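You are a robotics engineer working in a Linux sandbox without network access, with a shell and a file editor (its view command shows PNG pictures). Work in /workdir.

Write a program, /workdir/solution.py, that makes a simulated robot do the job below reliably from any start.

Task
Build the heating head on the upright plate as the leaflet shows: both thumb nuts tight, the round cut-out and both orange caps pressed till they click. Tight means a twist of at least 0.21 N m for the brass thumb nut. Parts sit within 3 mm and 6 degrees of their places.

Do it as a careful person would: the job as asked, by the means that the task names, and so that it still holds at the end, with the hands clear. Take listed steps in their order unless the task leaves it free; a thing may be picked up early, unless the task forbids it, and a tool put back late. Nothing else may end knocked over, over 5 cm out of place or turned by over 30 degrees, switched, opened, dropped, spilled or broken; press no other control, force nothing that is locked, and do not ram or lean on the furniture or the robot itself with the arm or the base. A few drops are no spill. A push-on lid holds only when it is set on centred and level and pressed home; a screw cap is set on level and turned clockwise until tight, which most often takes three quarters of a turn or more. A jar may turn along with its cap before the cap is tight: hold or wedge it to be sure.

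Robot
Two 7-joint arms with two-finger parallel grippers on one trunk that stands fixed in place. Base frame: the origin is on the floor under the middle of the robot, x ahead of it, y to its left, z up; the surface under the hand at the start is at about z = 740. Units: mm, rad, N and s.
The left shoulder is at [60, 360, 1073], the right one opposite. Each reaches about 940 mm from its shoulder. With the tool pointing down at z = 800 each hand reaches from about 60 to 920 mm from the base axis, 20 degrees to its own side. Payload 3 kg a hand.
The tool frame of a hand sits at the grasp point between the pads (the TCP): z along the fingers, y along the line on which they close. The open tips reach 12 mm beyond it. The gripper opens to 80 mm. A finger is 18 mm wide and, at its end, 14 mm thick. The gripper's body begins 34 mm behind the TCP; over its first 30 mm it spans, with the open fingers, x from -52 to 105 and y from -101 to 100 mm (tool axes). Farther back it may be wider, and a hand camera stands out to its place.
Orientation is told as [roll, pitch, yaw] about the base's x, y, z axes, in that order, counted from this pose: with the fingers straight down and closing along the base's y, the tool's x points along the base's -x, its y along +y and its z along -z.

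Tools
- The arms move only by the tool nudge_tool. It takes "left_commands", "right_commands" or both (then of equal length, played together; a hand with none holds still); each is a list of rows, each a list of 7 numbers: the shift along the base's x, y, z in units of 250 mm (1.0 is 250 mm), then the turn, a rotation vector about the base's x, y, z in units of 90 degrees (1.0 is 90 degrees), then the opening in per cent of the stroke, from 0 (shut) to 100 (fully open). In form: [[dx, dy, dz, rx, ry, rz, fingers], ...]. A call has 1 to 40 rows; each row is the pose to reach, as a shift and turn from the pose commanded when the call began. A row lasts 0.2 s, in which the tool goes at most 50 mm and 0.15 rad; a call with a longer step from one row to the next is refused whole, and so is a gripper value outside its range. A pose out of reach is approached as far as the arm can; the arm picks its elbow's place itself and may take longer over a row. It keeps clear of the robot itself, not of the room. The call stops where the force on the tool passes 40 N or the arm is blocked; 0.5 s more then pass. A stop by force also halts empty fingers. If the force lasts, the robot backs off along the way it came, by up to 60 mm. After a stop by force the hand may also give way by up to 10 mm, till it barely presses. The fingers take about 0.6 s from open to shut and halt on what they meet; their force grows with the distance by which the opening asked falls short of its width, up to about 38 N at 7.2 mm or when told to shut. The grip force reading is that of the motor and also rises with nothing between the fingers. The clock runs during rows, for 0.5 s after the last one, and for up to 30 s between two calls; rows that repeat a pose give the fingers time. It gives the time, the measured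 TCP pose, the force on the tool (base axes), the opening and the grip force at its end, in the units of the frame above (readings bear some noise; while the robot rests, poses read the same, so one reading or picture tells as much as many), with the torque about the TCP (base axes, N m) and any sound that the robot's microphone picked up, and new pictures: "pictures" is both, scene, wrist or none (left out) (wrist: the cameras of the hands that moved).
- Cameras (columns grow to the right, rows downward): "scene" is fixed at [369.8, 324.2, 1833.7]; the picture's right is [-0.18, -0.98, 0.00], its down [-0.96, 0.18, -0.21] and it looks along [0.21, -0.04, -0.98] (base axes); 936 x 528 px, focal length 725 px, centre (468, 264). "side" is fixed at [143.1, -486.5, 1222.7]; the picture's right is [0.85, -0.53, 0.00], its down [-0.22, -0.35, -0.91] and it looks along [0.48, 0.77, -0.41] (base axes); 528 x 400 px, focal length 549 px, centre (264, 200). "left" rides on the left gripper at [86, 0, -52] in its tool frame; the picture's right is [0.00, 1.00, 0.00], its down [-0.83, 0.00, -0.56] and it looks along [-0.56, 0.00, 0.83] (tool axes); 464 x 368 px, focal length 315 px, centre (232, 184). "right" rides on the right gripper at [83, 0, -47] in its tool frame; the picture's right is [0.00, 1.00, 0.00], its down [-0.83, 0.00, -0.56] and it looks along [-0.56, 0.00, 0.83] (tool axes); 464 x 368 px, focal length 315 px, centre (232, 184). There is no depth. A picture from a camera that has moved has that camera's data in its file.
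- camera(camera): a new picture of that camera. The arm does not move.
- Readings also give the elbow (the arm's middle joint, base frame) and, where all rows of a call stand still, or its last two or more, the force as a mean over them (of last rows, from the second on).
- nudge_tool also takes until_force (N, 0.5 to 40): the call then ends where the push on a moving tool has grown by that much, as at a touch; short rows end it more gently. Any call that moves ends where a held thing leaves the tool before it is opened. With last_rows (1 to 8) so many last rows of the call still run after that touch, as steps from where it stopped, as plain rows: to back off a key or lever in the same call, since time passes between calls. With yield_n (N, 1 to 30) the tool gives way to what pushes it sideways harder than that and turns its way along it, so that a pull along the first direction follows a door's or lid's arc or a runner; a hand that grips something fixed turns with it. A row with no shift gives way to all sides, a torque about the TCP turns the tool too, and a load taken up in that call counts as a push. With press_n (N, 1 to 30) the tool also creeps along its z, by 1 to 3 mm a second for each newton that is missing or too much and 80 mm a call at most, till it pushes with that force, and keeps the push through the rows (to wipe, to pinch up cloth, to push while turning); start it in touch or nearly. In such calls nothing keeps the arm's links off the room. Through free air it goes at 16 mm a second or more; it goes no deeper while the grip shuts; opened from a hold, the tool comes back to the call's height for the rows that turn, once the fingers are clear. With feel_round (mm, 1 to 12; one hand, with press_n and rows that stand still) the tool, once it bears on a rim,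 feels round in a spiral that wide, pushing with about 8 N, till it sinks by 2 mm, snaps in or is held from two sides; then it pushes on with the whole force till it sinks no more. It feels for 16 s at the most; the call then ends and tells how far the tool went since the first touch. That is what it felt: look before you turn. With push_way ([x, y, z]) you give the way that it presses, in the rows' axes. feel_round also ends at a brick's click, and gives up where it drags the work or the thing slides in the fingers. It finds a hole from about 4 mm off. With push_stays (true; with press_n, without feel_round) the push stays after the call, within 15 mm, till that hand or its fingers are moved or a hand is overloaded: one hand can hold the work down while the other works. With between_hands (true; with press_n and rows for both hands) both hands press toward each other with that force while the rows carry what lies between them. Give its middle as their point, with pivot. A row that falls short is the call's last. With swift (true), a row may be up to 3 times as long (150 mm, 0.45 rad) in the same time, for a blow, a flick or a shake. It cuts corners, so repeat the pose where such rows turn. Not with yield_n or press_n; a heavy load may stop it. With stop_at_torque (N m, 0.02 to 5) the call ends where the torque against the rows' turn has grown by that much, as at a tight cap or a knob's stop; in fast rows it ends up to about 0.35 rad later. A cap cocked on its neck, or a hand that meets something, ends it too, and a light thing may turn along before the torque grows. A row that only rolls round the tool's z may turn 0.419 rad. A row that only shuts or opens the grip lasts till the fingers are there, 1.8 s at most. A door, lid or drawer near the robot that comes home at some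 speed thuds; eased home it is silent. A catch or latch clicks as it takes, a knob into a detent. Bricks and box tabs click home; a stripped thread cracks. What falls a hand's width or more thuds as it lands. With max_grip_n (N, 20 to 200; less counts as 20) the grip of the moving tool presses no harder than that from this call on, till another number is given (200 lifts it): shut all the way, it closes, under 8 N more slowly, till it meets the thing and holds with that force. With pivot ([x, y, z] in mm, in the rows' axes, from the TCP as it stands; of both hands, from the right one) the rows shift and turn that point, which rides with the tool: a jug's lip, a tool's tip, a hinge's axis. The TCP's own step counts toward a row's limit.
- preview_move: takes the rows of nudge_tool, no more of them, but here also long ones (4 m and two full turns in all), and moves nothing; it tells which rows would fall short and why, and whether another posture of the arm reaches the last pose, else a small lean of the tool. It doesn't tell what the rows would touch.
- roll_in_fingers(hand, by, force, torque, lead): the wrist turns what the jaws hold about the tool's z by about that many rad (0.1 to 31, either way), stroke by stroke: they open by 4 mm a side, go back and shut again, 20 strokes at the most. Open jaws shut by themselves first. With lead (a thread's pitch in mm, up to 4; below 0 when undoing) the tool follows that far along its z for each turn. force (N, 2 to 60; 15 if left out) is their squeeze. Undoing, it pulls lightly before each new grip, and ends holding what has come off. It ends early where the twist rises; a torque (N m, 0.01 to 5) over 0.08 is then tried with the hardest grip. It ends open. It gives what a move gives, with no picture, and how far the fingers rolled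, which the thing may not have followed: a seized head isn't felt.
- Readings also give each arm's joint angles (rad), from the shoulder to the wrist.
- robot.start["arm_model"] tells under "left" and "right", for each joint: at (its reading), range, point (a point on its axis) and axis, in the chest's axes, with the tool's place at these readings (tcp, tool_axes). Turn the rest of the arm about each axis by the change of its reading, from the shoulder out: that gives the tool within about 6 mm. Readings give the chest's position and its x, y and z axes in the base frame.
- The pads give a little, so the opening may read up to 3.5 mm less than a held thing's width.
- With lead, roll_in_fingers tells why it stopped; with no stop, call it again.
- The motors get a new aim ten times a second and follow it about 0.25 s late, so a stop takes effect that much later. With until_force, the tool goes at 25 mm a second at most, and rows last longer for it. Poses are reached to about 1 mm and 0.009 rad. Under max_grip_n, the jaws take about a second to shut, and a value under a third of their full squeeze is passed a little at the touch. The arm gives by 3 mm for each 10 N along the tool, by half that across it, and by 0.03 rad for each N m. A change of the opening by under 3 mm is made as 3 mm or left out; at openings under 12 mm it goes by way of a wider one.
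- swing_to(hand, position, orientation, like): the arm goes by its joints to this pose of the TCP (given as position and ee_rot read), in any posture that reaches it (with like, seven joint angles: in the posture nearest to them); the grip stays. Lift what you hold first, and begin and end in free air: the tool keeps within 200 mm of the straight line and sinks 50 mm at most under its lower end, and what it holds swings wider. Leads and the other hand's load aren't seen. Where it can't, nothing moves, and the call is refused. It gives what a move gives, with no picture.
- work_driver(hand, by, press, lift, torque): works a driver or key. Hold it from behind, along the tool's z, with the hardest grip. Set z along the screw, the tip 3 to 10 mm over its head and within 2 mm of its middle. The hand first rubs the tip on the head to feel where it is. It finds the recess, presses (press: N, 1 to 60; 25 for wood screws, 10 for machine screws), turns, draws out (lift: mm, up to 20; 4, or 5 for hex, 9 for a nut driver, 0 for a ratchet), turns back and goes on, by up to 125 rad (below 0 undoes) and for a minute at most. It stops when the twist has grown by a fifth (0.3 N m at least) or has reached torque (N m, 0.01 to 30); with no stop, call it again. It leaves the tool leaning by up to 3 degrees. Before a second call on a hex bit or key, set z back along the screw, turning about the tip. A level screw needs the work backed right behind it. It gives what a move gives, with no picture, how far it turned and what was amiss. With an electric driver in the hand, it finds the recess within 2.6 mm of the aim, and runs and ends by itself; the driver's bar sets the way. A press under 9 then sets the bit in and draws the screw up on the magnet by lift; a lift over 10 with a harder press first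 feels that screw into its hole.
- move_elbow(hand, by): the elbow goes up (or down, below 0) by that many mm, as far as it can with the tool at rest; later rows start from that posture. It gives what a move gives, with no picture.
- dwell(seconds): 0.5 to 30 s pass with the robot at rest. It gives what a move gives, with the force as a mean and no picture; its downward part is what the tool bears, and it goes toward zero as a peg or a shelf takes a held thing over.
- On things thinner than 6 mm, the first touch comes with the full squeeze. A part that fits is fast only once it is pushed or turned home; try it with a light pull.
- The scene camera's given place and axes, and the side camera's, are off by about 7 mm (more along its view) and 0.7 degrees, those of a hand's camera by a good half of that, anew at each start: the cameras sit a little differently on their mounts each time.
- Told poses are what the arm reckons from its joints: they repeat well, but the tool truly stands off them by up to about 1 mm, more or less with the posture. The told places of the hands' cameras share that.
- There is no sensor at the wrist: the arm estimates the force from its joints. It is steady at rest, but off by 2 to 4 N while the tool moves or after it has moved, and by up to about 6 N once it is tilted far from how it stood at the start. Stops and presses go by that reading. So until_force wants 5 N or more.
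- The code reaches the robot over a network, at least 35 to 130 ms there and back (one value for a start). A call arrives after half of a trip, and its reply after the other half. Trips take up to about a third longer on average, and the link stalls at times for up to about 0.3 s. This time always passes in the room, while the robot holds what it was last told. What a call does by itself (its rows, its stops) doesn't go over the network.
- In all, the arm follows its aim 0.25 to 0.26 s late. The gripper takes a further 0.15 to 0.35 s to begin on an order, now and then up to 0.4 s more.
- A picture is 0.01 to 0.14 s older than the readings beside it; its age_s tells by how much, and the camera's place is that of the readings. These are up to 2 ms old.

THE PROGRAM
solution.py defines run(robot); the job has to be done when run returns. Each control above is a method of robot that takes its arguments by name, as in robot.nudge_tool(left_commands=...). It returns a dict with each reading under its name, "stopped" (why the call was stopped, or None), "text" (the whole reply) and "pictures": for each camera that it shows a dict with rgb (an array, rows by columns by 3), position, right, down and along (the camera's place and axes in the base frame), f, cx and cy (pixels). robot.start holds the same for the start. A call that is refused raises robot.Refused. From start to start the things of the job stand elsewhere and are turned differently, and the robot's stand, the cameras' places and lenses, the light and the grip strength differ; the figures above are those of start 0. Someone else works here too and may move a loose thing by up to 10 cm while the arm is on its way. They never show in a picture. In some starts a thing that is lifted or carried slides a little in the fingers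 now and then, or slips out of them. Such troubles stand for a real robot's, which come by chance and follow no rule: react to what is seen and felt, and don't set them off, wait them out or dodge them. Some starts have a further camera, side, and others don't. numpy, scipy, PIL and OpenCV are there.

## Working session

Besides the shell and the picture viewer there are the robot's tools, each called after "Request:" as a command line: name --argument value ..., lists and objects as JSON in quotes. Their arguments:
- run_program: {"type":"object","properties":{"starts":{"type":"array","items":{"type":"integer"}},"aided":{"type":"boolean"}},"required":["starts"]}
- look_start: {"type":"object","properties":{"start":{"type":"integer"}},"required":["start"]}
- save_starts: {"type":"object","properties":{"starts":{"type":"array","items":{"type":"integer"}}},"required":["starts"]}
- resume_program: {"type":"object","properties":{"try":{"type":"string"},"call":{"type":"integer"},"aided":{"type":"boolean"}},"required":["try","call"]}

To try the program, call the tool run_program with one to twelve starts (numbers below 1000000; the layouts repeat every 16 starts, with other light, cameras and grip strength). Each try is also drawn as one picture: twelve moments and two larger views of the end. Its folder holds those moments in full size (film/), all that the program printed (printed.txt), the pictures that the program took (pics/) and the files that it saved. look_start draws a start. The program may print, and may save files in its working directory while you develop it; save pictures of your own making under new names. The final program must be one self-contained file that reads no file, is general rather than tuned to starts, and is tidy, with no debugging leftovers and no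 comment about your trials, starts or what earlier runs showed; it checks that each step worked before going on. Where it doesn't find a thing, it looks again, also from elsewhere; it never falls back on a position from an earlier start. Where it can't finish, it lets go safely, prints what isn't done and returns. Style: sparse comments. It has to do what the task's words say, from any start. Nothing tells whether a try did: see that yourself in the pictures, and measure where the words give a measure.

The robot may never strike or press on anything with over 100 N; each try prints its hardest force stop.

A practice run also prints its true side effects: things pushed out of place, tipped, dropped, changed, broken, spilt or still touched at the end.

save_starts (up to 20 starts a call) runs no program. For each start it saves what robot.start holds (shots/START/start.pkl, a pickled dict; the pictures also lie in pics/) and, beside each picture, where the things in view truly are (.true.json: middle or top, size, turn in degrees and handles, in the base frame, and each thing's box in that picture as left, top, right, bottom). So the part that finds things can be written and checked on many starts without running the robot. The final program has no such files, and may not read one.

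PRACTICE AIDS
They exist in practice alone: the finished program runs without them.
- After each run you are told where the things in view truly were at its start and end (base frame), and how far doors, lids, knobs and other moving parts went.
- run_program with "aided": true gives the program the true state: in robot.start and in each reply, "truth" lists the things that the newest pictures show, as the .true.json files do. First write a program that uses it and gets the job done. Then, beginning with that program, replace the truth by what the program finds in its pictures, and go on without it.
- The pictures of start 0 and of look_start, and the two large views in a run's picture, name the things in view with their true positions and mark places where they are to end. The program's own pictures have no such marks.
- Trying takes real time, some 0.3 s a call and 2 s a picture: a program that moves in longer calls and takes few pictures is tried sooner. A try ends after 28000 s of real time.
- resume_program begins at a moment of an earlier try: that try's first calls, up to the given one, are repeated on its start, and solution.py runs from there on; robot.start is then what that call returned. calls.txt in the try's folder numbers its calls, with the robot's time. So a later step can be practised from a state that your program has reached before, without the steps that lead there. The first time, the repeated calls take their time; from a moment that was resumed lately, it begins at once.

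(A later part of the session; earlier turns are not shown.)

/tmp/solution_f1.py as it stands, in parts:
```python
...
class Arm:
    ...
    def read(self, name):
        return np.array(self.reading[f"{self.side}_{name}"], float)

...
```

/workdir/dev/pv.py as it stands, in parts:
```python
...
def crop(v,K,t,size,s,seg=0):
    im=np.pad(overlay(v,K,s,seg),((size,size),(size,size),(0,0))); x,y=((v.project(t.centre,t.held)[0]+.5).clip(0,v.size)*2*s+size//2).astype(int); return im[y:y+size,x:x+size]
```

View /workdir/v/a.png

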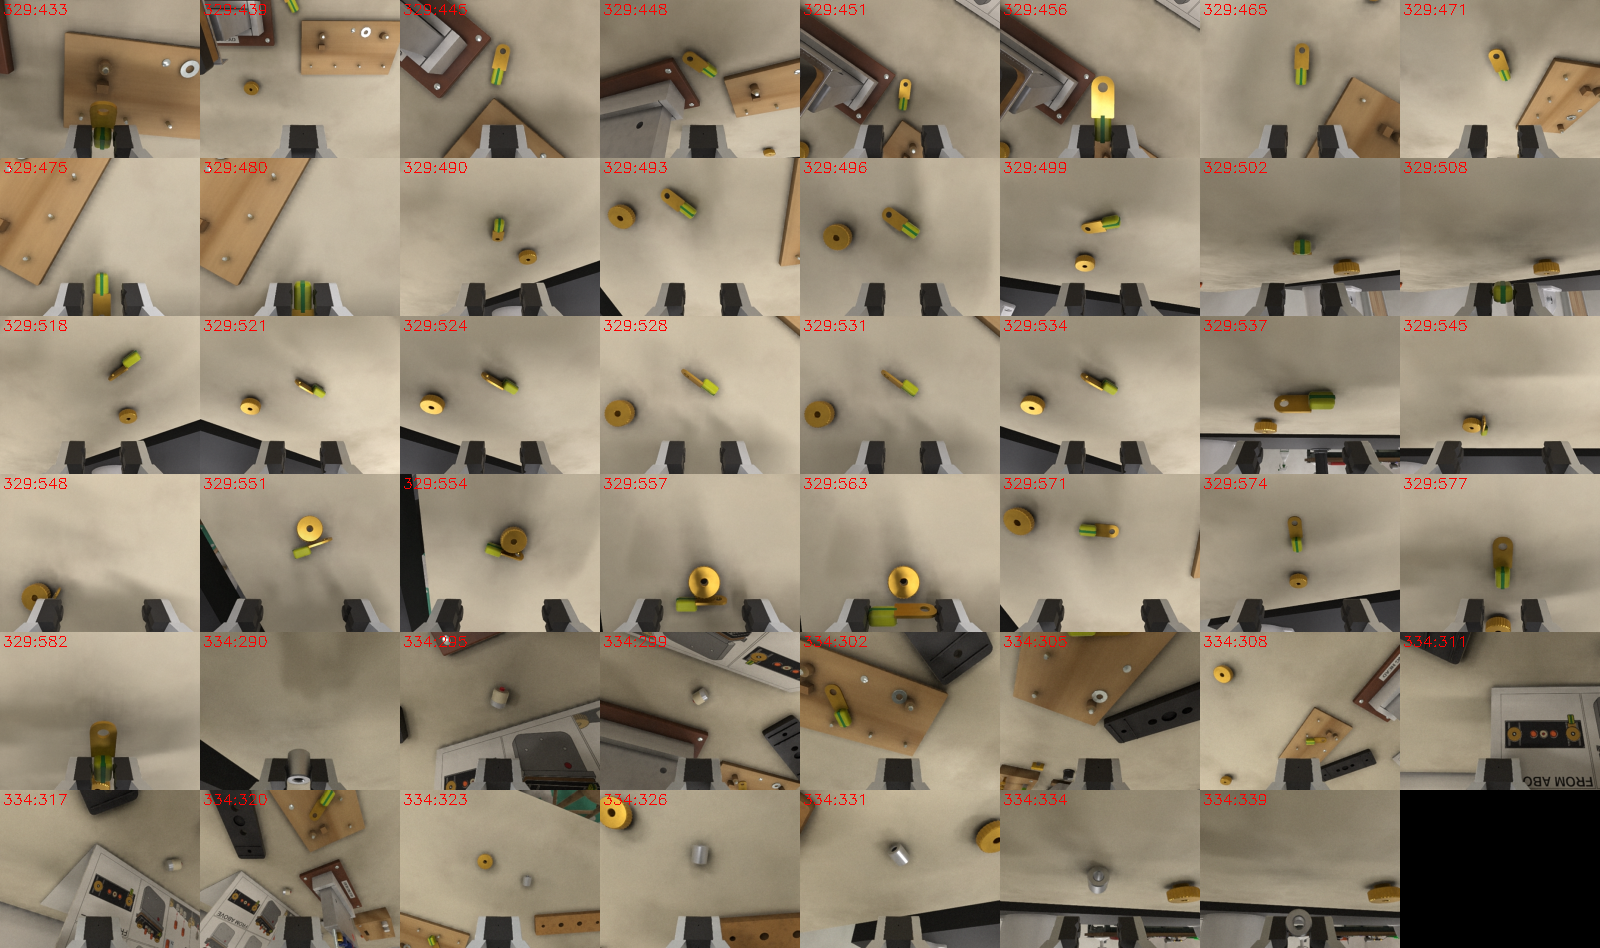

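View /workdir/v/b.png

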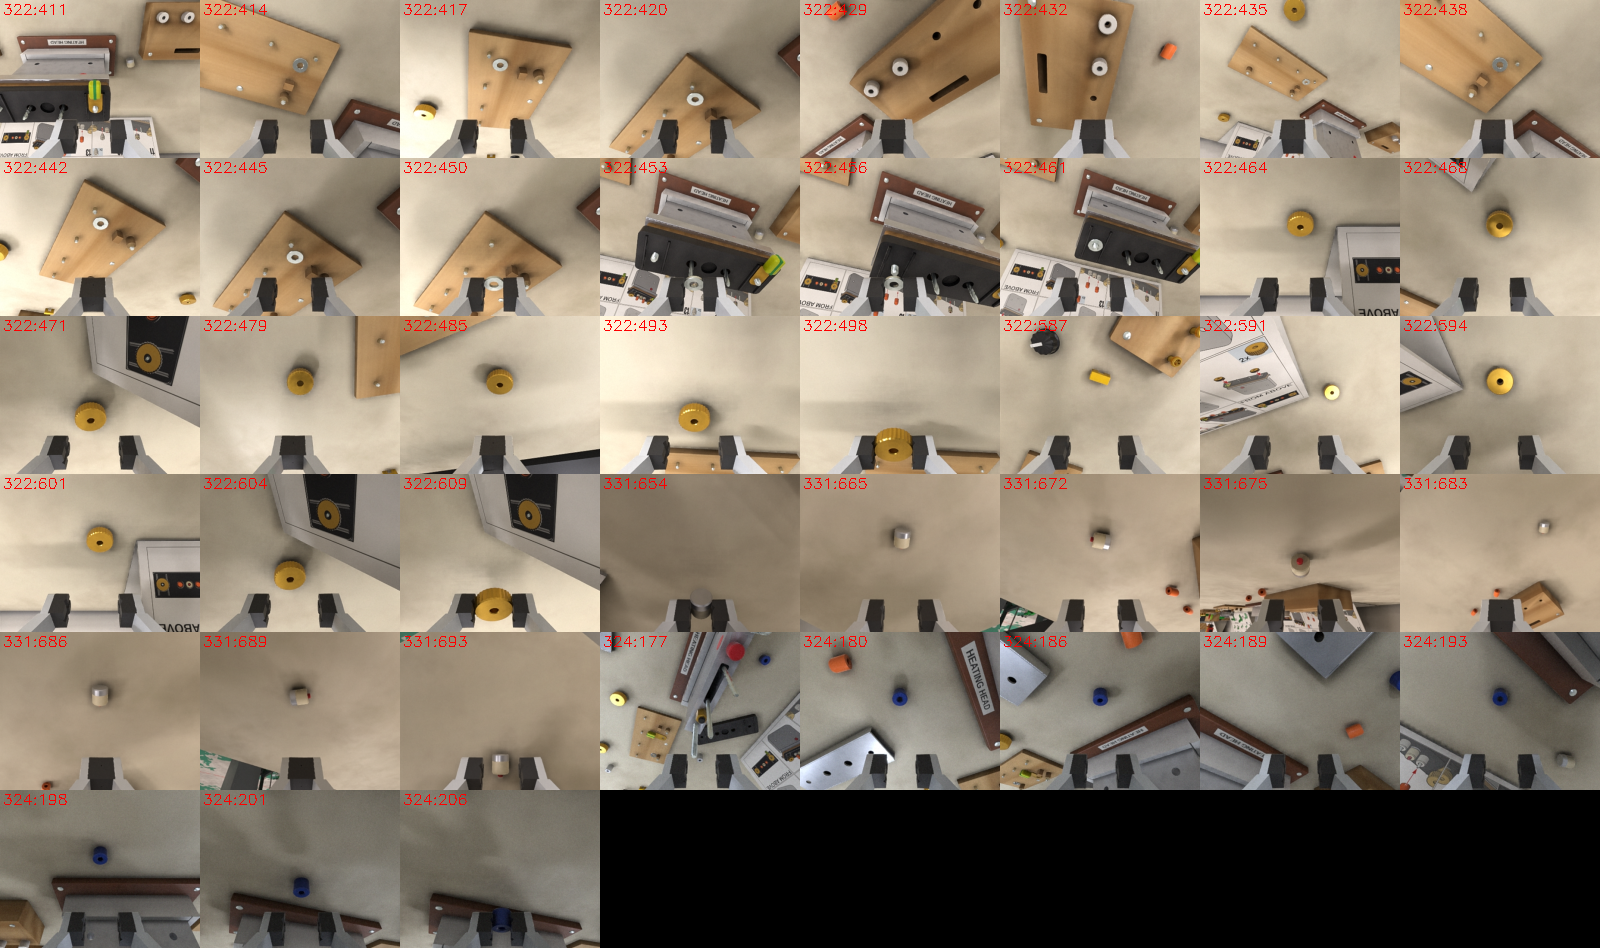

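Request:
run_program --starts '[400,401,403,407,408,410]' --aided false

```text
start 400: the program ran to its end; ended at 2017 s after 924 calls; force stops 1, the hardest at 40 N; side effects: none; picture: runs/044_start400/film.png
truly, at the start (base frame, mm): hairpin heating element middle [632.0, 525.0, 804.0], turned -90.0 degrees; brass heat sensor middle [522.0, 412.0, 763.0], turned 21.0 degrees; red thermal link middle [477.0, 520.0, 758.0], turned 118.0 degrees; blue ceramic bead middle [684.0, 158.0, 746.0], turned -140.0 degrees; steel spacer middle [758.0, 261.0, 749.0], turned -62.0 degrees; white ceramic bush middle [574.0, 503.0, 775.0], turned -90.0 degrees; blue ceramic bead middle [655.0, -139.0, 746.0], turned -8.0 degrees; steel spacer middle [642.0, 156.0, 757.0], turned 92.0 degrees; white ceramic bush middle [574.0, 463.0, 775.0], turned -90.0 degrees; steel heat shield middle [722.0, 548.0, 746.0], turned -91.0 degrees; brown insulating pad middle [571.0, 252.0, 745.0], turned 95.0 degrees; black flange middle [744.0, 29.0, 746.0], turned 40.0 degrees; yellow earth tag middle [605.0, 83.0, 753.0], turned -102.0 degrees; steel washer middle [632.0, 38.0, 749.0], turned -94.0 degrees; brass thumb nut middle [507.0, -10.0, 747.0], turned -165.0 degrees; orange terminal cap middle [714.0, 417.0, 746.0], turned -75.0 degrees
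truly, at the end (base frame, mm): hairpin heating element middle [655.0, 299.0, 852.0], turned -90.0 degrees; brass heat sensor middle [655.0, 263.0, 847.0], turned 60.0 degrees; red thermal link middle [656.0, 337.0, 850.0], turned 68.0 degrees; blue ceramic bead middle [655.0, 318.0, 862.0], turned -154.0 degrees; steel spacer middle [655.0, 355.0, 863.0], turned -8.0 degrees; white ceramic bush middle [655.0, 281.0, 895.0], turned -52.0 degrees; blue ceramic bead middle [656.0, 280.0, 863.0], turned 33.0 degrees; steel spacer middle [655.0, 244.0, 863.0], turned -41.0 degrees; white ceramic bush middle [656.0, 319.0, 895.0], turned -150.0 degrees; steel heat shield middle [655.0, 301.0, 868.0], turned -91.0 degrees; brown insulating pad middle [655.0, 300.0, 879.0], turned 90.0 degrees; black flange middle [655.0, 300.0, 890.0], turned 90.0 degrees; yellow earth tag middle [640.0, 357.0, 899.0], turned -91.0 degrees; brass thumb nut middle [655.0, 356.0, 903.0], turned 21.0 degrees; orange terminal cap middle [655.0, 280.0, 914.0], turned 125.0 degrees; brass thumb nut middle [655.0, 244.0, 903.0], turned -20.0 degrees

start 401: the program ran to its end; ended at 1993 s after 922 calls; force stops 0; side effects: none; picture: runs/044_start401/film.png
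truly, at the start (base frame, mm): hairpin heating element middle [682.0, 575.0, 804.0], turned -90.0 degrees; brass heat sensor middle [817.0, 524.0, 763.0], turned -62.0 degrees; red thermal link middle [671.0, 339.0, 768.0], turned -91.0 degrees; blue ceramic bead middle [661.0, 128.0, 754.0], turned 41.0 degrees; steel spacer middle [625.0, -43.0, 749.0], turned 22.0 degrees; white ceramic bush middle [624.0, 553.0, 775.0], turned -90.0 degrees; blue ceramic bead middle [530.0, 327.0, 746.0], turned 107.0 degrees; steel spacer middle [604.0, 265.0, 749.0], turned 174.0 degrees; white ceramic bush middle [624.0, 513.0, 775.0], turned -90.0 degrees; steel heat shield middle [701.0, 817.0, 746.0], turned 163.0 degrees; brown insulating pad middle [789.0, 195.0, 745.0], turned 176.0 degrees; black flange middle [829.0, 54.0, 746.0], turned -6.0 degrees; yellow earth tag middle [668.0, 160.0, 753.0], turned -88.0 degrees; steel washer middle [689.0, 85.0, 749.0], turned -79.0 degrees; brass thumb nut middle [829.0, 275.0, 747.0], turned -84.0 degrees; orange terminal cap middle [516.0, 582.0, 746.0], turned 54.0 degrees
truly, at the end (base frame, mm): hairpin heating element middle [705.0, 350.0, 852.0], turned -89.0 degrees; brass heat sensor middle [705.0, 313.0, 847.0], turned -133.0 degrees; red thermal link middle [705.0, 387.0, 850.0], turned 160.0 degrees; blue ceramic bead middle [706.0, 331.0, 863.0], turned 30.0 degrees; steel spacer middle [705.0, 295.0, 863.0], turned 42.0 degrees; white ceramic bush middle [706.0, 331.0, 895.0], turned -67.0 degrees; blue ceramic bead middle [705.0, 370.0, 862.0], turned 110.0 degrees; steel spacer middle [705.0, 406.0, 863.0], turned -81.0 degrees; white ceramic bush middle [705.0, 369.0, 895.0], turned -67.0 degrees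; steel heat shield middle [705.0, 350.0, 868.0], turned 90.0 degrees; brown insulating pad middle [706.0, 350.0, 879.0], turned -90.0 degrees; black flange middle [706.0, 349.0, 890.0], turned -90.0 degrees; yellow earth tag middle [689.0, 406.0, 899.0], turned -88.0 degrees; steel washer middle [705.0, 294.0, 895.0], turned -37.0 degrees; brass thumb nut middle [705.0, 406.0, 903.0], turned 10.0 degrees; orange terminal cap middle [705.0, 369.0, 914.0], turned -106.0 degrees

start 403: the program ran to its end; ended at 1750 s after 839 calls; force stops 0; side effects: none; picture: runs/044_start403/film.png
truly, at the start (base frame, mm): hairpin heating element middle [582.0, 475.0, 804.0], turned -90.0 degrees; brass heat sensor middle [458.0, 307.0, 763.0], turned 140.0 degrees; red thermal link middle [741.0, 524.0, 758.0], turned 176.0 degrees; blue ceramic bead middle [752.0, 387.0, 746.0], turned -148.0 degrees; steel spacer middle [442.0, -28.0, 749.0], turned -60.0 degrees; white ceramic bush middle [524.0, 453.0, 775.0], turned -90.0 degrees; blue ceramic bead middle [739.0, 140.0, 746.0], turned -36.0 degrees; steel spacer middle [536.0, -128.0, 749.0], turned 2.0 degrees; white ceramic bush middle [524.0, 413.0, 775.0], turned -90.0 degrees; steel heat shield middle [715.0, 301.0, 746.0], turned -77.0 degrees; brown insulating pad middle [418.0, 169.0, 745.0], turned 72.0 degrees; black flange middle [707.0, 0.0, 746.0], turned 137.0 degrees; yellow earth tag middle [562.0, 33.0, 753.0], turned -96.0 degrees; steel washer middle [586.0, -14.0, 749.0], turned -107.0 degrees; brass thumb nut middle [476.0, -139.0, 747.0], turned 2.0 degrees; orange terminal cap middle [595.0, 672.0, 746.0], turned -84.0 degrees
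truly, at the end (base frame, mm): hairpin heating element middle [606.0, 250.0, 852.0], turned -90.0 degrees; brass heat sensor middle [605.0, 213.0, 847.0], turned 48.0 degrees; red thermal link middle [605.0, 287.0, 850.0], turned -152.0 degrees; blue ceramic bead middle [606.0, 230.0, 862.0], turned -173.0 degrees; steel spacer middle [605.0, 194.0, 863.0], turned -66.0 degrees; white ceramic bush middle [606.0, 269.0, 895.0], turned -131.0 degrees; blue ceramic bead middle [605.0, 268.0, 862.0], turned -85.0 degrees; steel spacer middle [605.0, 306.0, 863.0], turned 114.0 degrees; white ceramic bush middle [605.0, 231.0, 895.0], turned 95.0 degrees; steel heat shield middle [605.0, 251.0, 868.0], turned -90.0 degrees; brown insulating pad middle [605.0, 250.0, 879.0], turned 90.0 degrees; black flange middle [605.0, 250.0, 890.0], turned 90.0 degrees; yellow earth tag middle [590.0, 306.0, 899.0], turned -90.0 degrees; steel washer middle [605.0, 194.0, 895.0], turned -96.0 degrees; brass thumb nut middle [605.0, 194.0, 903.0], turned -173.0 degrees; orange terminal cap middle [605.0, 230.0, 914.0], turned 32.0 degrees

start 407: the program ran to its end; ended at 1748 s after 827 calls; force stops 0; side effects: none; picture: runs/044_start407/film.png
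truly, at the start (base frame, mm): hairpin heating element middle [632.0, 575.0, 804.0], turned -90.0 degrees; brass heat sensor middle [527.0, 714.0, 763.0], turned 76.0 degrees; red thermal link middle [692.0, 588.0, 758.0], turned -93.0 degrees; blue ceramic bead middle [519.0, 294.0, 746.0], turned 121.0 degrees; steel spacer middle [556.0, -62.0, 749.0], turned 178.0 degrees; white ceramic bush middle [574.0, 553.0, 775.0], turned -90.0 degrees; blue ceramic bead middle [499.0, 239.0, 746.0], turned 22.0 degrees; steel spacer middle [695.0, 137.0, 749.0], turned 151.0 degrees; white ceramic bush middle [574.0, 513.0, 775.0], turned -90.0 degrees; steel heat shield middle [829.0, 690.0, 746.0], turned -168.0 degrees; brown insulating pad middle [420.0, 349.0, 745.0], turned -50.0 degrees; black flange middle [773.0, 25.0, 746.0], turned 94.0 degrees; yellow earth tag middle [600.0, 133.0, 753.0], turned -91.0 degrees; steel washer middle [619.0, 72.0, 754.0], turned -83.0 degrees; brass thumb nut middle [787.0, 363.0, 747.0], turned 165.0 degrees; orange terminal cap middle [430.0, 551.0, 746.0], turned 150.0 degrees
truly, at the end (base frame, mm): hairpin heating element middle [655.0, 350.0, 852.0], turned -90.0 degrees; brass heat sensor middle [655.0, 312.0, 847.0], turned 28.0 degrees; red thermal link middle [655.0, 386.0, 850.0], turned -142.0 degrees; blue ceramic bead middle [655.0, 369.0, 863.0], turned 102.0 degrees; steel spacer middle [655.0, 294.0, 863.0], turned -142.0 degrees; white ceramic bush middle [655.0, 330.0, 895.0], turned -85.0 degrees; steel spacer middle [655.0, 406.0, 863.0], turned -55.0 degrees; white ceramic bush middle [655.0, 368.0, 895.0], turned -69.0 degrees; steel heat shield middle [654.0, 350.0, 868.0], turned 90.0 degrees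; brown insulating pad middle [654.0, 350.0, 879.0], turned -90.0 degrees; black flange middle [654.0, 349.0, 890.0], turned 90.0 degrees; yellow earth tag middle [639.0, 405.0, 899.0], turned -89.0 degrees; brass thumb nut middle [655.0, 406.0, 903.0], turned -93.0 degrees; orange terminal cap middle [655.0, 331.0, 914.0], turned -48.0 degrees; brass thumb nut middle [655.0, 294.0, 903.0], turned -68.0 degrees; orange terminal cap middle [655.0, 369.0, 914.0], turned -52.0 degrees

start 408: the program ran to its end; ended at 1856 s after 953 calls; force stops 0; side effects: none; picture: runs/044_start408/film.png
truly, at the start (base frame, mm): hairpin heating element middle [682.0, 625.0, 804.0], turned -90.0 degrees; brass heat sensor middle [756.0, 632.0, 763.0], turned -5.0 degrees; red thermal link middle [667.0, 813.0, 758.0], turned -1.0 degrees; blue ceramic bead middle [767.0, 544.0, 746.0], turned 69.0 degrees; steel spacer middle [699.0, -4.0, 749.0], turned 136.0 degrees; white ceramic bush middle [624.0, 603.0, 775.0], turned -90.0 degrees; blue ceramic bead middle [610.0, 290.0, 746.0], turned 75.0 degrees; steel spacer middle [613.0, 362.0, 749.0], turned -124.0 degrees; white ceramic bush middle [624.0, 563.0, 775.0], turned -90.0 degrees; steel heat shield middle [493.0, 673.0, 746.0], turned -92.0 degrees; brown insulating pad middle [530.0, 410.0, 745.0], turned 100.0 degrees; black flange middle [804.0, 413.0, 746.0], turned 91.0 degrees; yellow earth tag middle [646.0, 217.0, 760.0], turned -75.0 degrees; steel washer middle [666.0, 139.0, 749.0], turned -101.0 degrees; brass thumb nut middle [864.0, 123.0, 747.0], turned 71.0 degrees; orange terminal cap middle [787.0, 593.0, 746.0], turned 81.0 degrees
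truly, at the end (base frame, mm): hairpin heating element middle [705.0, 400.0, 852.0], turned -90.0 degrees; brass heat sensor middle [705.0, 363.0, 847.0], turned -19.0 degrees; red thermal link middle [705.0, 437.0, 850.0], turned -75.0 degrees; steel spacer middle [705.0, 344.0, 863.0], turned 20.0 degrees; white ceramic bush middle [624.0, 603.0, 775.0], turned -90.0 degrees; blue ceramic bead middle [705.0, 382.0, 862.0], turned 38.0 degrees; steel spacer middle [705.0, 456.0, 863.0], turned -99.0 degrees; white ceramic bush middle [624.0, 563.0, 775.0], turned -90.0 degrees; steel heat shield middle [705.0, 401.0, 868.0], turned -90.0 degrees; brown insulating pad middle [705.0, 400.0, 879.0], turned 90.0 degrees; black flange middle [706.0, 400.0, 890.0], turned 90.0 degrees; yellow earth tag middle [537.0, 329.0, 744.0], turned -122.0 degrees; steel washer middle [666.0, 139.0, 749.0], turned -101.0 degrees; brass thumb nut middle [864.0, 123.0, 747.0], turned 71.0 degrees; orange terminal cap middle [787.0, 593.0, 746.0], turned 81.0 degrees; brass thumb nut middle [742.0, 225.0, 747.0], turned -102.0 degrees
Stopped: the tag did not go in. Not fitted: tag, washer, nut, nut, cutout, bush, bush, cap, cap.

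start 410: the program ran to its end; ended at 1981 s after 898 calls; force stops 0; side effects: none; picture: runs/044_start410/film.png
truly, at the start (base frame, mm): hairpin heating element middle [582.0, 575.0, 804.0], turned -90.0 degrees; brass heat sensor middle [551.0, 413.0, 763.0], turned 148.0 degrees; red thermal link middle [581.0, 455.0, 758.0], turned 41.0 degrees; blue ceramic bead middle [737.0, 0.0, 746.0], turned 163.0 degrees; steel spacer middle [521.0, 311.0, 749.0], turned -62.0 degrees; white ceramic bush middle [524.0, 553.0, 775.0], turned -90.0 degrees; blue ceramic bead middle [476.0, 336.0, 746.0], turned 13.0 degrees; steel spacer middle [542.0, 2.0, 749.0], turned 74.0 degrees; white ceramic bush middle [524.0, 513.0, 775.0], turned -90.0 degrees; steel heat shield middle [684.0, 534.0, 746.0], turned -79.0 degrees; brown insulating pad middle [359.0, 285.0, 745.0], turned -27.0 degrees; black flange middle [412.0, 89.0, 746.0], turned -11.0 degrees; yellow earth tag middle [551.0, 171.0, 762.0], turned -87.0 degrees; steel washer middle [558.0, 117.0, 749.0], turned -105.0 degrees; brass thumb nut middle [720.0, 53.0, 747.0], turned 131.0 degrees; orange terminal cap middle [476.0, 532.0, 746.0], turned 122.0 degrees
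truly, at the end (base frame, mm): hairpin heating element middle [605.0, 350.0, 852.0], turned -90.0 degrees; brass heat sensor middle [605.0, 312.0, 847.0], turned 126.0 degrees; red thermal link middle [605.0, 386.0, 850.0], turned 46.0 degrees; blue ceramic bead middle [604.0, 330.0, 862.0], turned -176.0 degrees; steel spacer middle [605.0, 405.0, 863.0], turned -21.0 degrees; white ceramic bush middle [605.0, 368.0, 895.0], turned 173.0 degrees; blue ceramic bead middle [605.0, 369.0, 862.0], turned 21.0 degrees; steel spacer middle [604.0, 294.0, 863.0], turned 178.0 degrees; white ceramic bush middle [605.0, 330.0, 895.0], turned -74.0 degrees; steel heat shield middle [605.0, 350.0, 868.0], turned -90.0 degrees; brown insulating pad middle [604.0, 349.0, 879.0], turned -90.0 degrees; black flange middle [605.0, 350.0, 890.0], turned 89.0 degrees; yellow earth tag middle [590.0, 406.0, 899.0], turned -91.0 degrees; steel washer middle [605.0, 293.0, 895.0], turned 79.0 degrees; brass thumb nut middle [605.0, 294.0, 903.0], turned -138.0 degrees; orange terminal cap middle [605.0, 331.0, 914.0], turned -167.0 degrees
```

```bash
cd /workdir/runs; cmp /tmp/solution_f1.py ../solution.py && echo unchanged; for r in 044_*; do echo "$r printed: $(wc -c < $r/printed.txt) rolls: $(grep -c roll_in $r/calls.txt)"; done; python3 - <<'E'
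import cv2,glob,os,numpy as np
F=sorted(glob.glob('044_start408/pics/*left.png'),key=lambda p:int(os.path.basename(p).split('_')[0])); T=[]
N=[int(os.path.basename(f).split('_')[0]) for f in F]; print([n for n in N if n>380])
for f,n in zip(F,N):
    if n>=400: im=cv2.resize(cv2.imread(f),(200,158),interpolation=cv2.INTER_AREA); cv2.putText(im,f'{n}',(2,14),0,.5,(0,0,255),1); T.append(im)
T=T[:56]; T+=[T[0]*0]*(-len(T)%8)
cv2.imwrite('/workdir/v/a.png',np.vstack([np.hstack(T[i:i+8]) for i in range(0,len(T),8)]))
E
```

```text
unchanged
044_start400 printed: 0 rolls: 38
044_start401 printed: 0 rolls: 36
044_start403 printed: 0 rolls: 37
044_start407 printed: 0 rolls: 38
044_start408 printed: 97 rolls: 0
044_start410 printed: 0 rolls: 48
[382, 388, 391, 394, 397, 402, 413, 416, 419, 422, 425, 429, 432, 435, 438, 441, 444, 447, 450, 456, 467, 476, 479, 485, 488, 491, 497, 501, 504, 507, 510, 513, 516, 519, 522, 526, 529, 532, 535, 538, 541, 544, 547, 550, 554, 557, 560, 563, 566, 569, 572, 575, 579, 582, 585, 588, 594, 597, 600, 603, 606, 611, 615, 619, 622, 630, 633, 639, 642, 645, 648, 651, 654, 657, 660, 664, 667, 670, 673, 676, 679, 682, 685, 688, 691, 694, 697, 701, 704, 707, 710, 713, 716, 719, 725, 730, 734, 738, 746, 749, 764, 769, 772, 778, 781, 786, 794, 800, 803, 810, 813, 818, 826, 829, 832, 837, 845, 848, 852, 857, 867, 870, 873, 878, 889, 894, 897, 903, 914, 917, 920, 925, 933, 936, 939, 944, 955, 958, 961, 966, 976, 979, 982, 987, 995, 999, 1002, 1007]
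```

View /workdir/v/a.png

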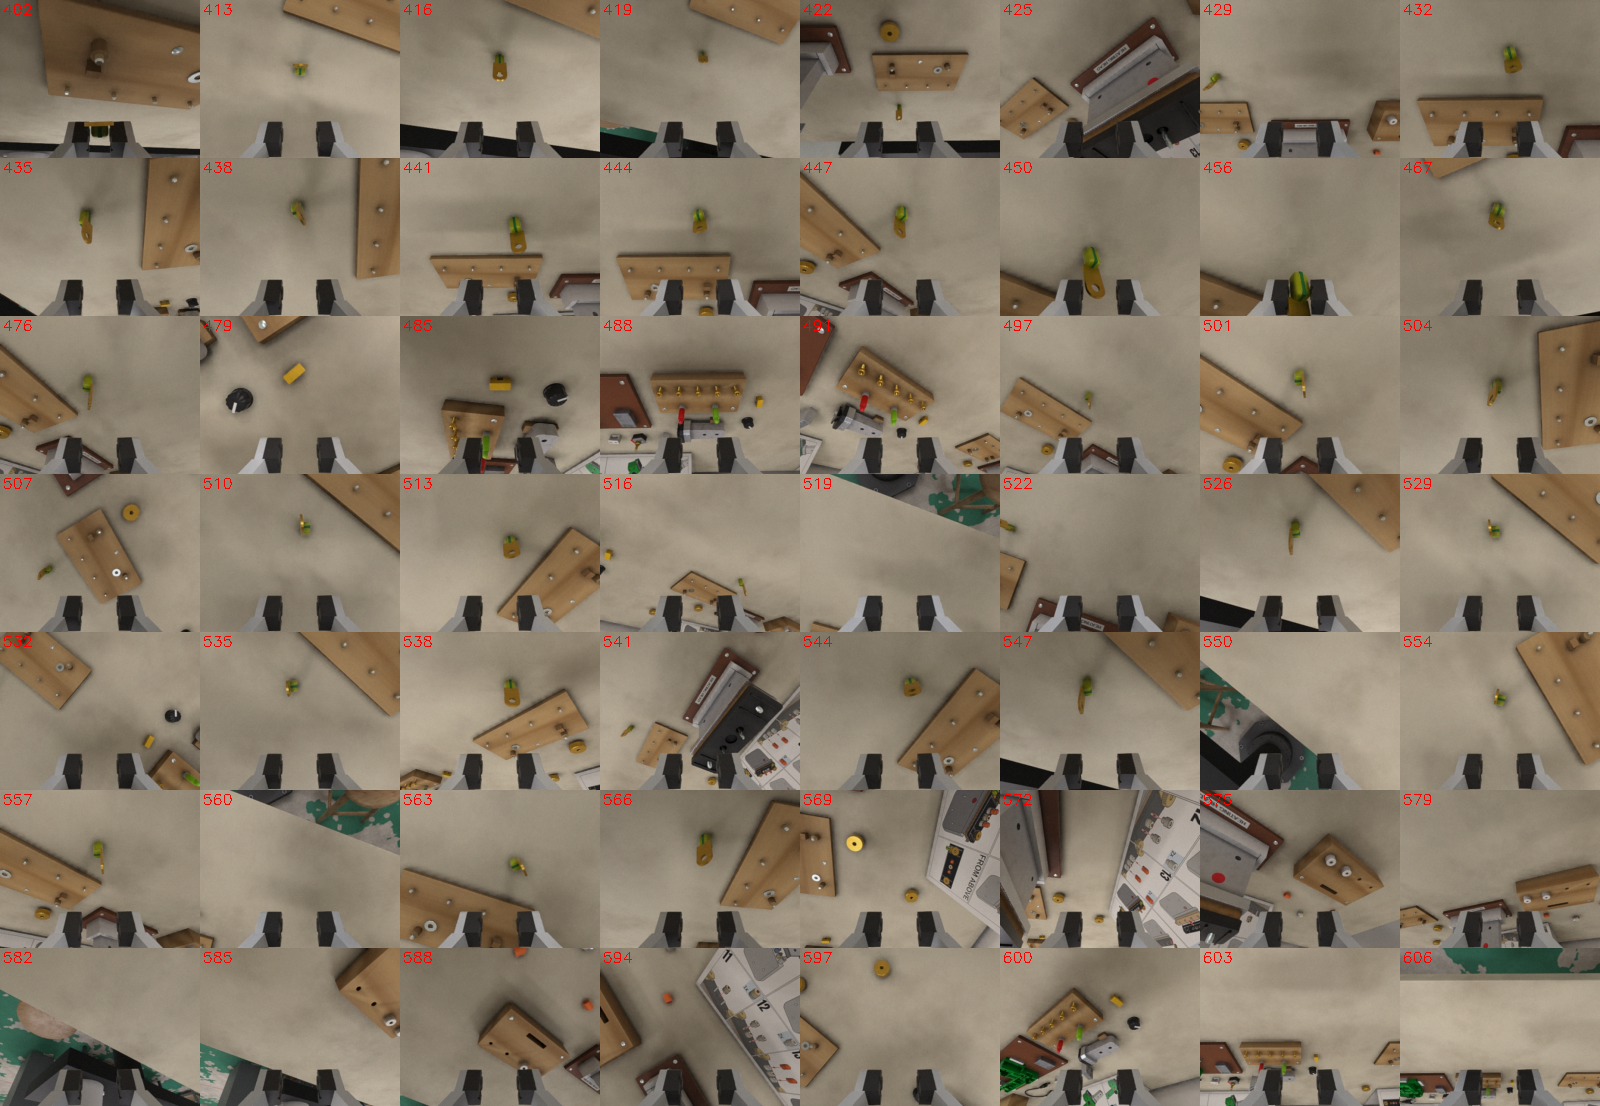

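```bash
cd /workdir; cmp solution.py /tmp/solution_f1.py && echo same; wc solution.py; python3 -c "import ast;ast.parse(open('solution.py').read());print('parses')"; ls; ls -d */044* */*044* 2>/dev/null | sort -u | head -20
```

```text
same
  2946  13225 217124 solution.py
parses
bk
data
dev
lib0.py
mont.py
pics
runs
shots
solution.py
src
start0
v
runs/044_start400
runs/044_start401
runs/044_start403
runs/044_start407
runs/044_start408
runs/044_start410
```

```bash
cd /workdir; cat dev/story.py | head -60; grep -n "open(\|np.load\|pickle\|imwrite\|\.save(" solution.py | cut -c1-160
```

```text
from devrun import *
import json,itertools
for r in sys.argv[1:]:
    F=sorted(glob.glob(f'/workdir/runs/{r}/pics/*left.png'),key=lambda p:int(os.path.basename(p).split('_')[0]))[1:]
    I=[cv2.imread(f)[...,::-1] for f in F]; g=(160,148,127)/np.median([i[::4,::4] for i in I[:15]],(0,1,2)); S=[]
    for f,im in zip(F,I):
        c=json.load(open(f[:-3]+'json')); P=segment((im[240:368,152:312]*g).clip(0,255))[0][25:52,34:46].mean((0,1)); k=P.argmax()
        S.append((CLASSES[k] if CLASSES[k] in (*HOLDS,'tube') and P[k]>110 else '-',int(os.path.basename(f).split('_')[0])))
    out=[]
    for k,grp in itertools.groupby(S[20:],key=lambda s:s[0]):
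        grp=list(grp); out.append(f'{k}{grp[0][1]}x{len(grp)}' if k!='-' else '.'*len(grp))
    print(r,' '.join(out),flush=True)
```

```bash
cd /workdir; ls runs/044_start400 runs/044_start400/film; cd dev; timeout 400 python3 story.py 044_start400 044_start401 044_start403 044_start407 044_start410 044_start408
```

```text
runs/044_start400:
calls.txt
film
film.png
pics
printed.txt
solution.py

runs/044_start400/film:
00_0s.png
01_55s.png
02_116s.png
03_196s.png
04_305s.png
05_475s.png
06_744s.png
07_966s.png
08_1195s.png
09_1403s.png
10_1727s.png
11_2017s.png
044_start400 ...................... link169x3 . pad184x1 .. sensor196x3 .... bead225x3 .... bead252x3 .... spacer282x1 .. pad306x1 spacer311x3 .... spacer338x3 ......... shield389x4 .... pad421x3 ... flange441x4 .... tag479x3 ................. nut556x3 ... nut650x3 ....... cutout762x3 ... bush796x3 nut807x1 ... bush821x3 nut833x1 ... cap851x1 ... cap870x1 ... cap890x3 ....... cap949x1 ... cap969x3
044_start401 ............. link140x1 .... sensor161x3 flange173x1 ... bead196x3 .... bead223x3 .... spacer250x3 .... spacer279x3 flange291x1 ... nut308x1 .. shield329x4 ... pad355x4 ... flange382x4 ........ tag435x3 ........... nut491x3 ... nut581x1 .... nut605x1 ... nut632x1 .. nut652x2 ... nut678x3 ...... cutout778x1 ... cutout798x3 ... bush839x3 .... bush865x3 nut876x1 ....... cap915x3 ... cap947x1 ... cap967x3
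044_start403 .................. sensor167x3 . flange183x1 ............ bead232x1 ...... spacer259x3 .... spacer295x3 ... shield319x4 .... pad352x3 ... flange373x4 .... tag404x3 ..... flange442x2 .... nut469x3 ... nut568x3 ... cutout659x1 ....... cutout700x3 ... bush735x1 . bush741x1 nut746x1 ... bush760x3 .... cap788x1 ... cap807x1 ... cap827x3 ....... cap882x3
044_start407 ....................................... spacer252x3 .... spacer287x3 ... shield308x4 ... pad337x5 .. flange363x4 .................. nut455x3 ... nut551x3 ... cutout644x1 ....... cutout684x3 ......................................
044_start410 ........... link130x2 ..... sensor158x3 .... bead185x3 .... bead212x3 .... spacer239x3 .... spacer271x3 ... shield296x4 ... pad324x4 ... flange356x4 .... tag403x3 ........... nut457x3 ... nut581x3 ... cutout669x1 .. cutout685x2 ... cutout716x3 ... bush751x3 nut763x1 ... bush777x3 flange788x1 ... cap802x1 ... cap827x1 ... cap850x1 .. cap865x2 ... cap889x3 ... cap918x1 ... cap942x3
044_start408 ........... link132x3 .... sensor159x3 .... bead190x3 .... bead219x3 .... spacer246x3 .... spacer275x3 ..... shield315x4 ... pad345x4 .... flange376x3 .... tag402x1 .... flange425x1 ....... tag450x2 ........................................................................... tag730x5 .... tag781x2 ..... tag818x1 ... tag837x1 ... tag857x1 ... tag878x1 ... tag903x1 ... tag925x1 ... tag944x1 ... tag966x1 ... tag987x1 ... tag1007x1
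```

```bash
cd /workdir; for s in 400 401 403 407 408 410; do echo == $s; cat runs/044_start$s/printed.txt; ls runs/044_start$s/film | tail -3; done
```

```text
== 400
09_1403s.png
10_1727s.png
11_2017s.png
== 401
09_1433s.png
10_1678s.png
11_1993s.png
== 403
09_1253s.png
10_1470s.png
11_1750s.png
== 407
09_1264s.png
10_1563s.png
11_1748s.png
== 408
Stopped: the tag did not go in. Not fitted: tag, washer, nut, nut, cutout, bush, bush, cap, cap.
09_1328s.png
10_1638s.png
11_1856s.png
== 410
09_1408s.png
10_1649s.png
11_1981s.png
```

```bash
cd /workdir; python3 - <<'E'
from PIL import Image
import glob
ims=[Image.open(sorted(glob.glob(f'runs/044_start{s}/film/11_*.png'))[0]).convert('RGB') for s in (400,401,403,407,410,408)]
print([i.size for i in ims])
print(Image.open('runs/044_start400/film.png').size)
E
```

```text
[(640, 400), (640, 400), (640, 400), (640, 400), (640, 400), (640, 400)]
(1280, 1000)
```

View /workdir/runs/044_start407/film.png

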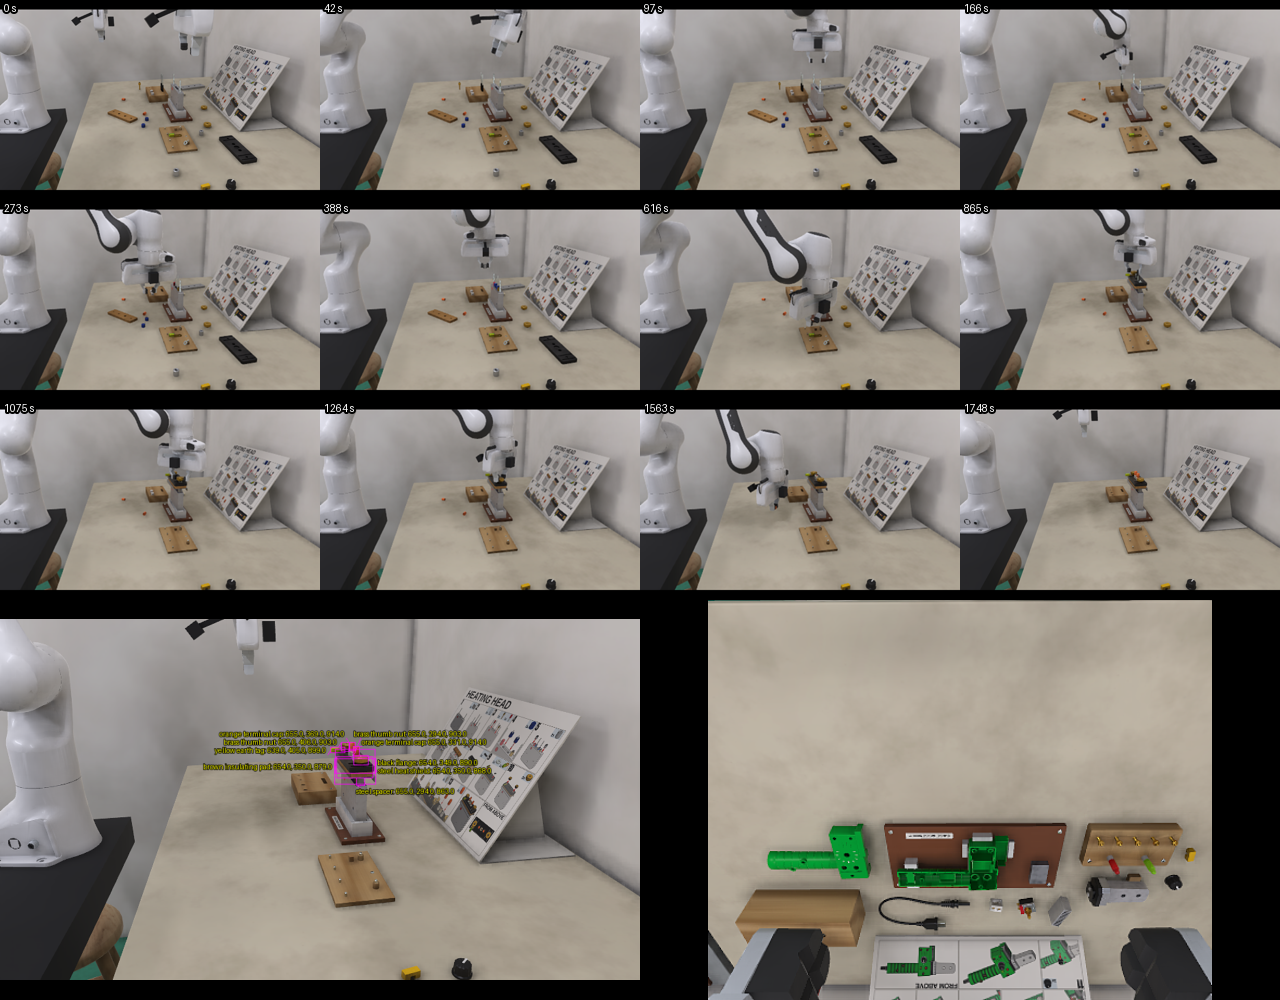

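```bash
cd /workdir; python3 - <<'E'
from PIL import Image, ImageDraw
import glob,os
W=Image.new('RGB',(464*3,368*2))
for k,s in enumerate((400,401,403,407,410,408)):
    F=sorted(glob.glob(f'runs/044_start{s}/pics/*left.png'),key=lambda p:int(os.path.basename(p).split('_')[0]))
    im=Image.open(F[-1]).convert('RGB'); ImageDraw.Draw(im).text((4,4),f'{s} {os.path.basename(F[-1])}',fill=(255,0,0))
    W.paste(im,(464*(k%3),368*(k//3)))
W.save('v/end044.png')
W=Image.new('RGB',(480*3,400*2))
for k,s in enumerate((400,401,403,407,410,408)):
    im=Image.open(sorted(glob.glob(f'runs/044_start{s}/film/11_*.png'))[0]).convert('RGB').crop((240,90,480,290)).resize((480,400),Image.LANCZOS)
    ImageDraw.Draw(im).text((4,4),f'{s}',fill=(255,0,0))
    W.paste(im,(480*(k%3),400*(k//3)))
W.save('v/end044b.png')
E
```

```text
(no output)
```

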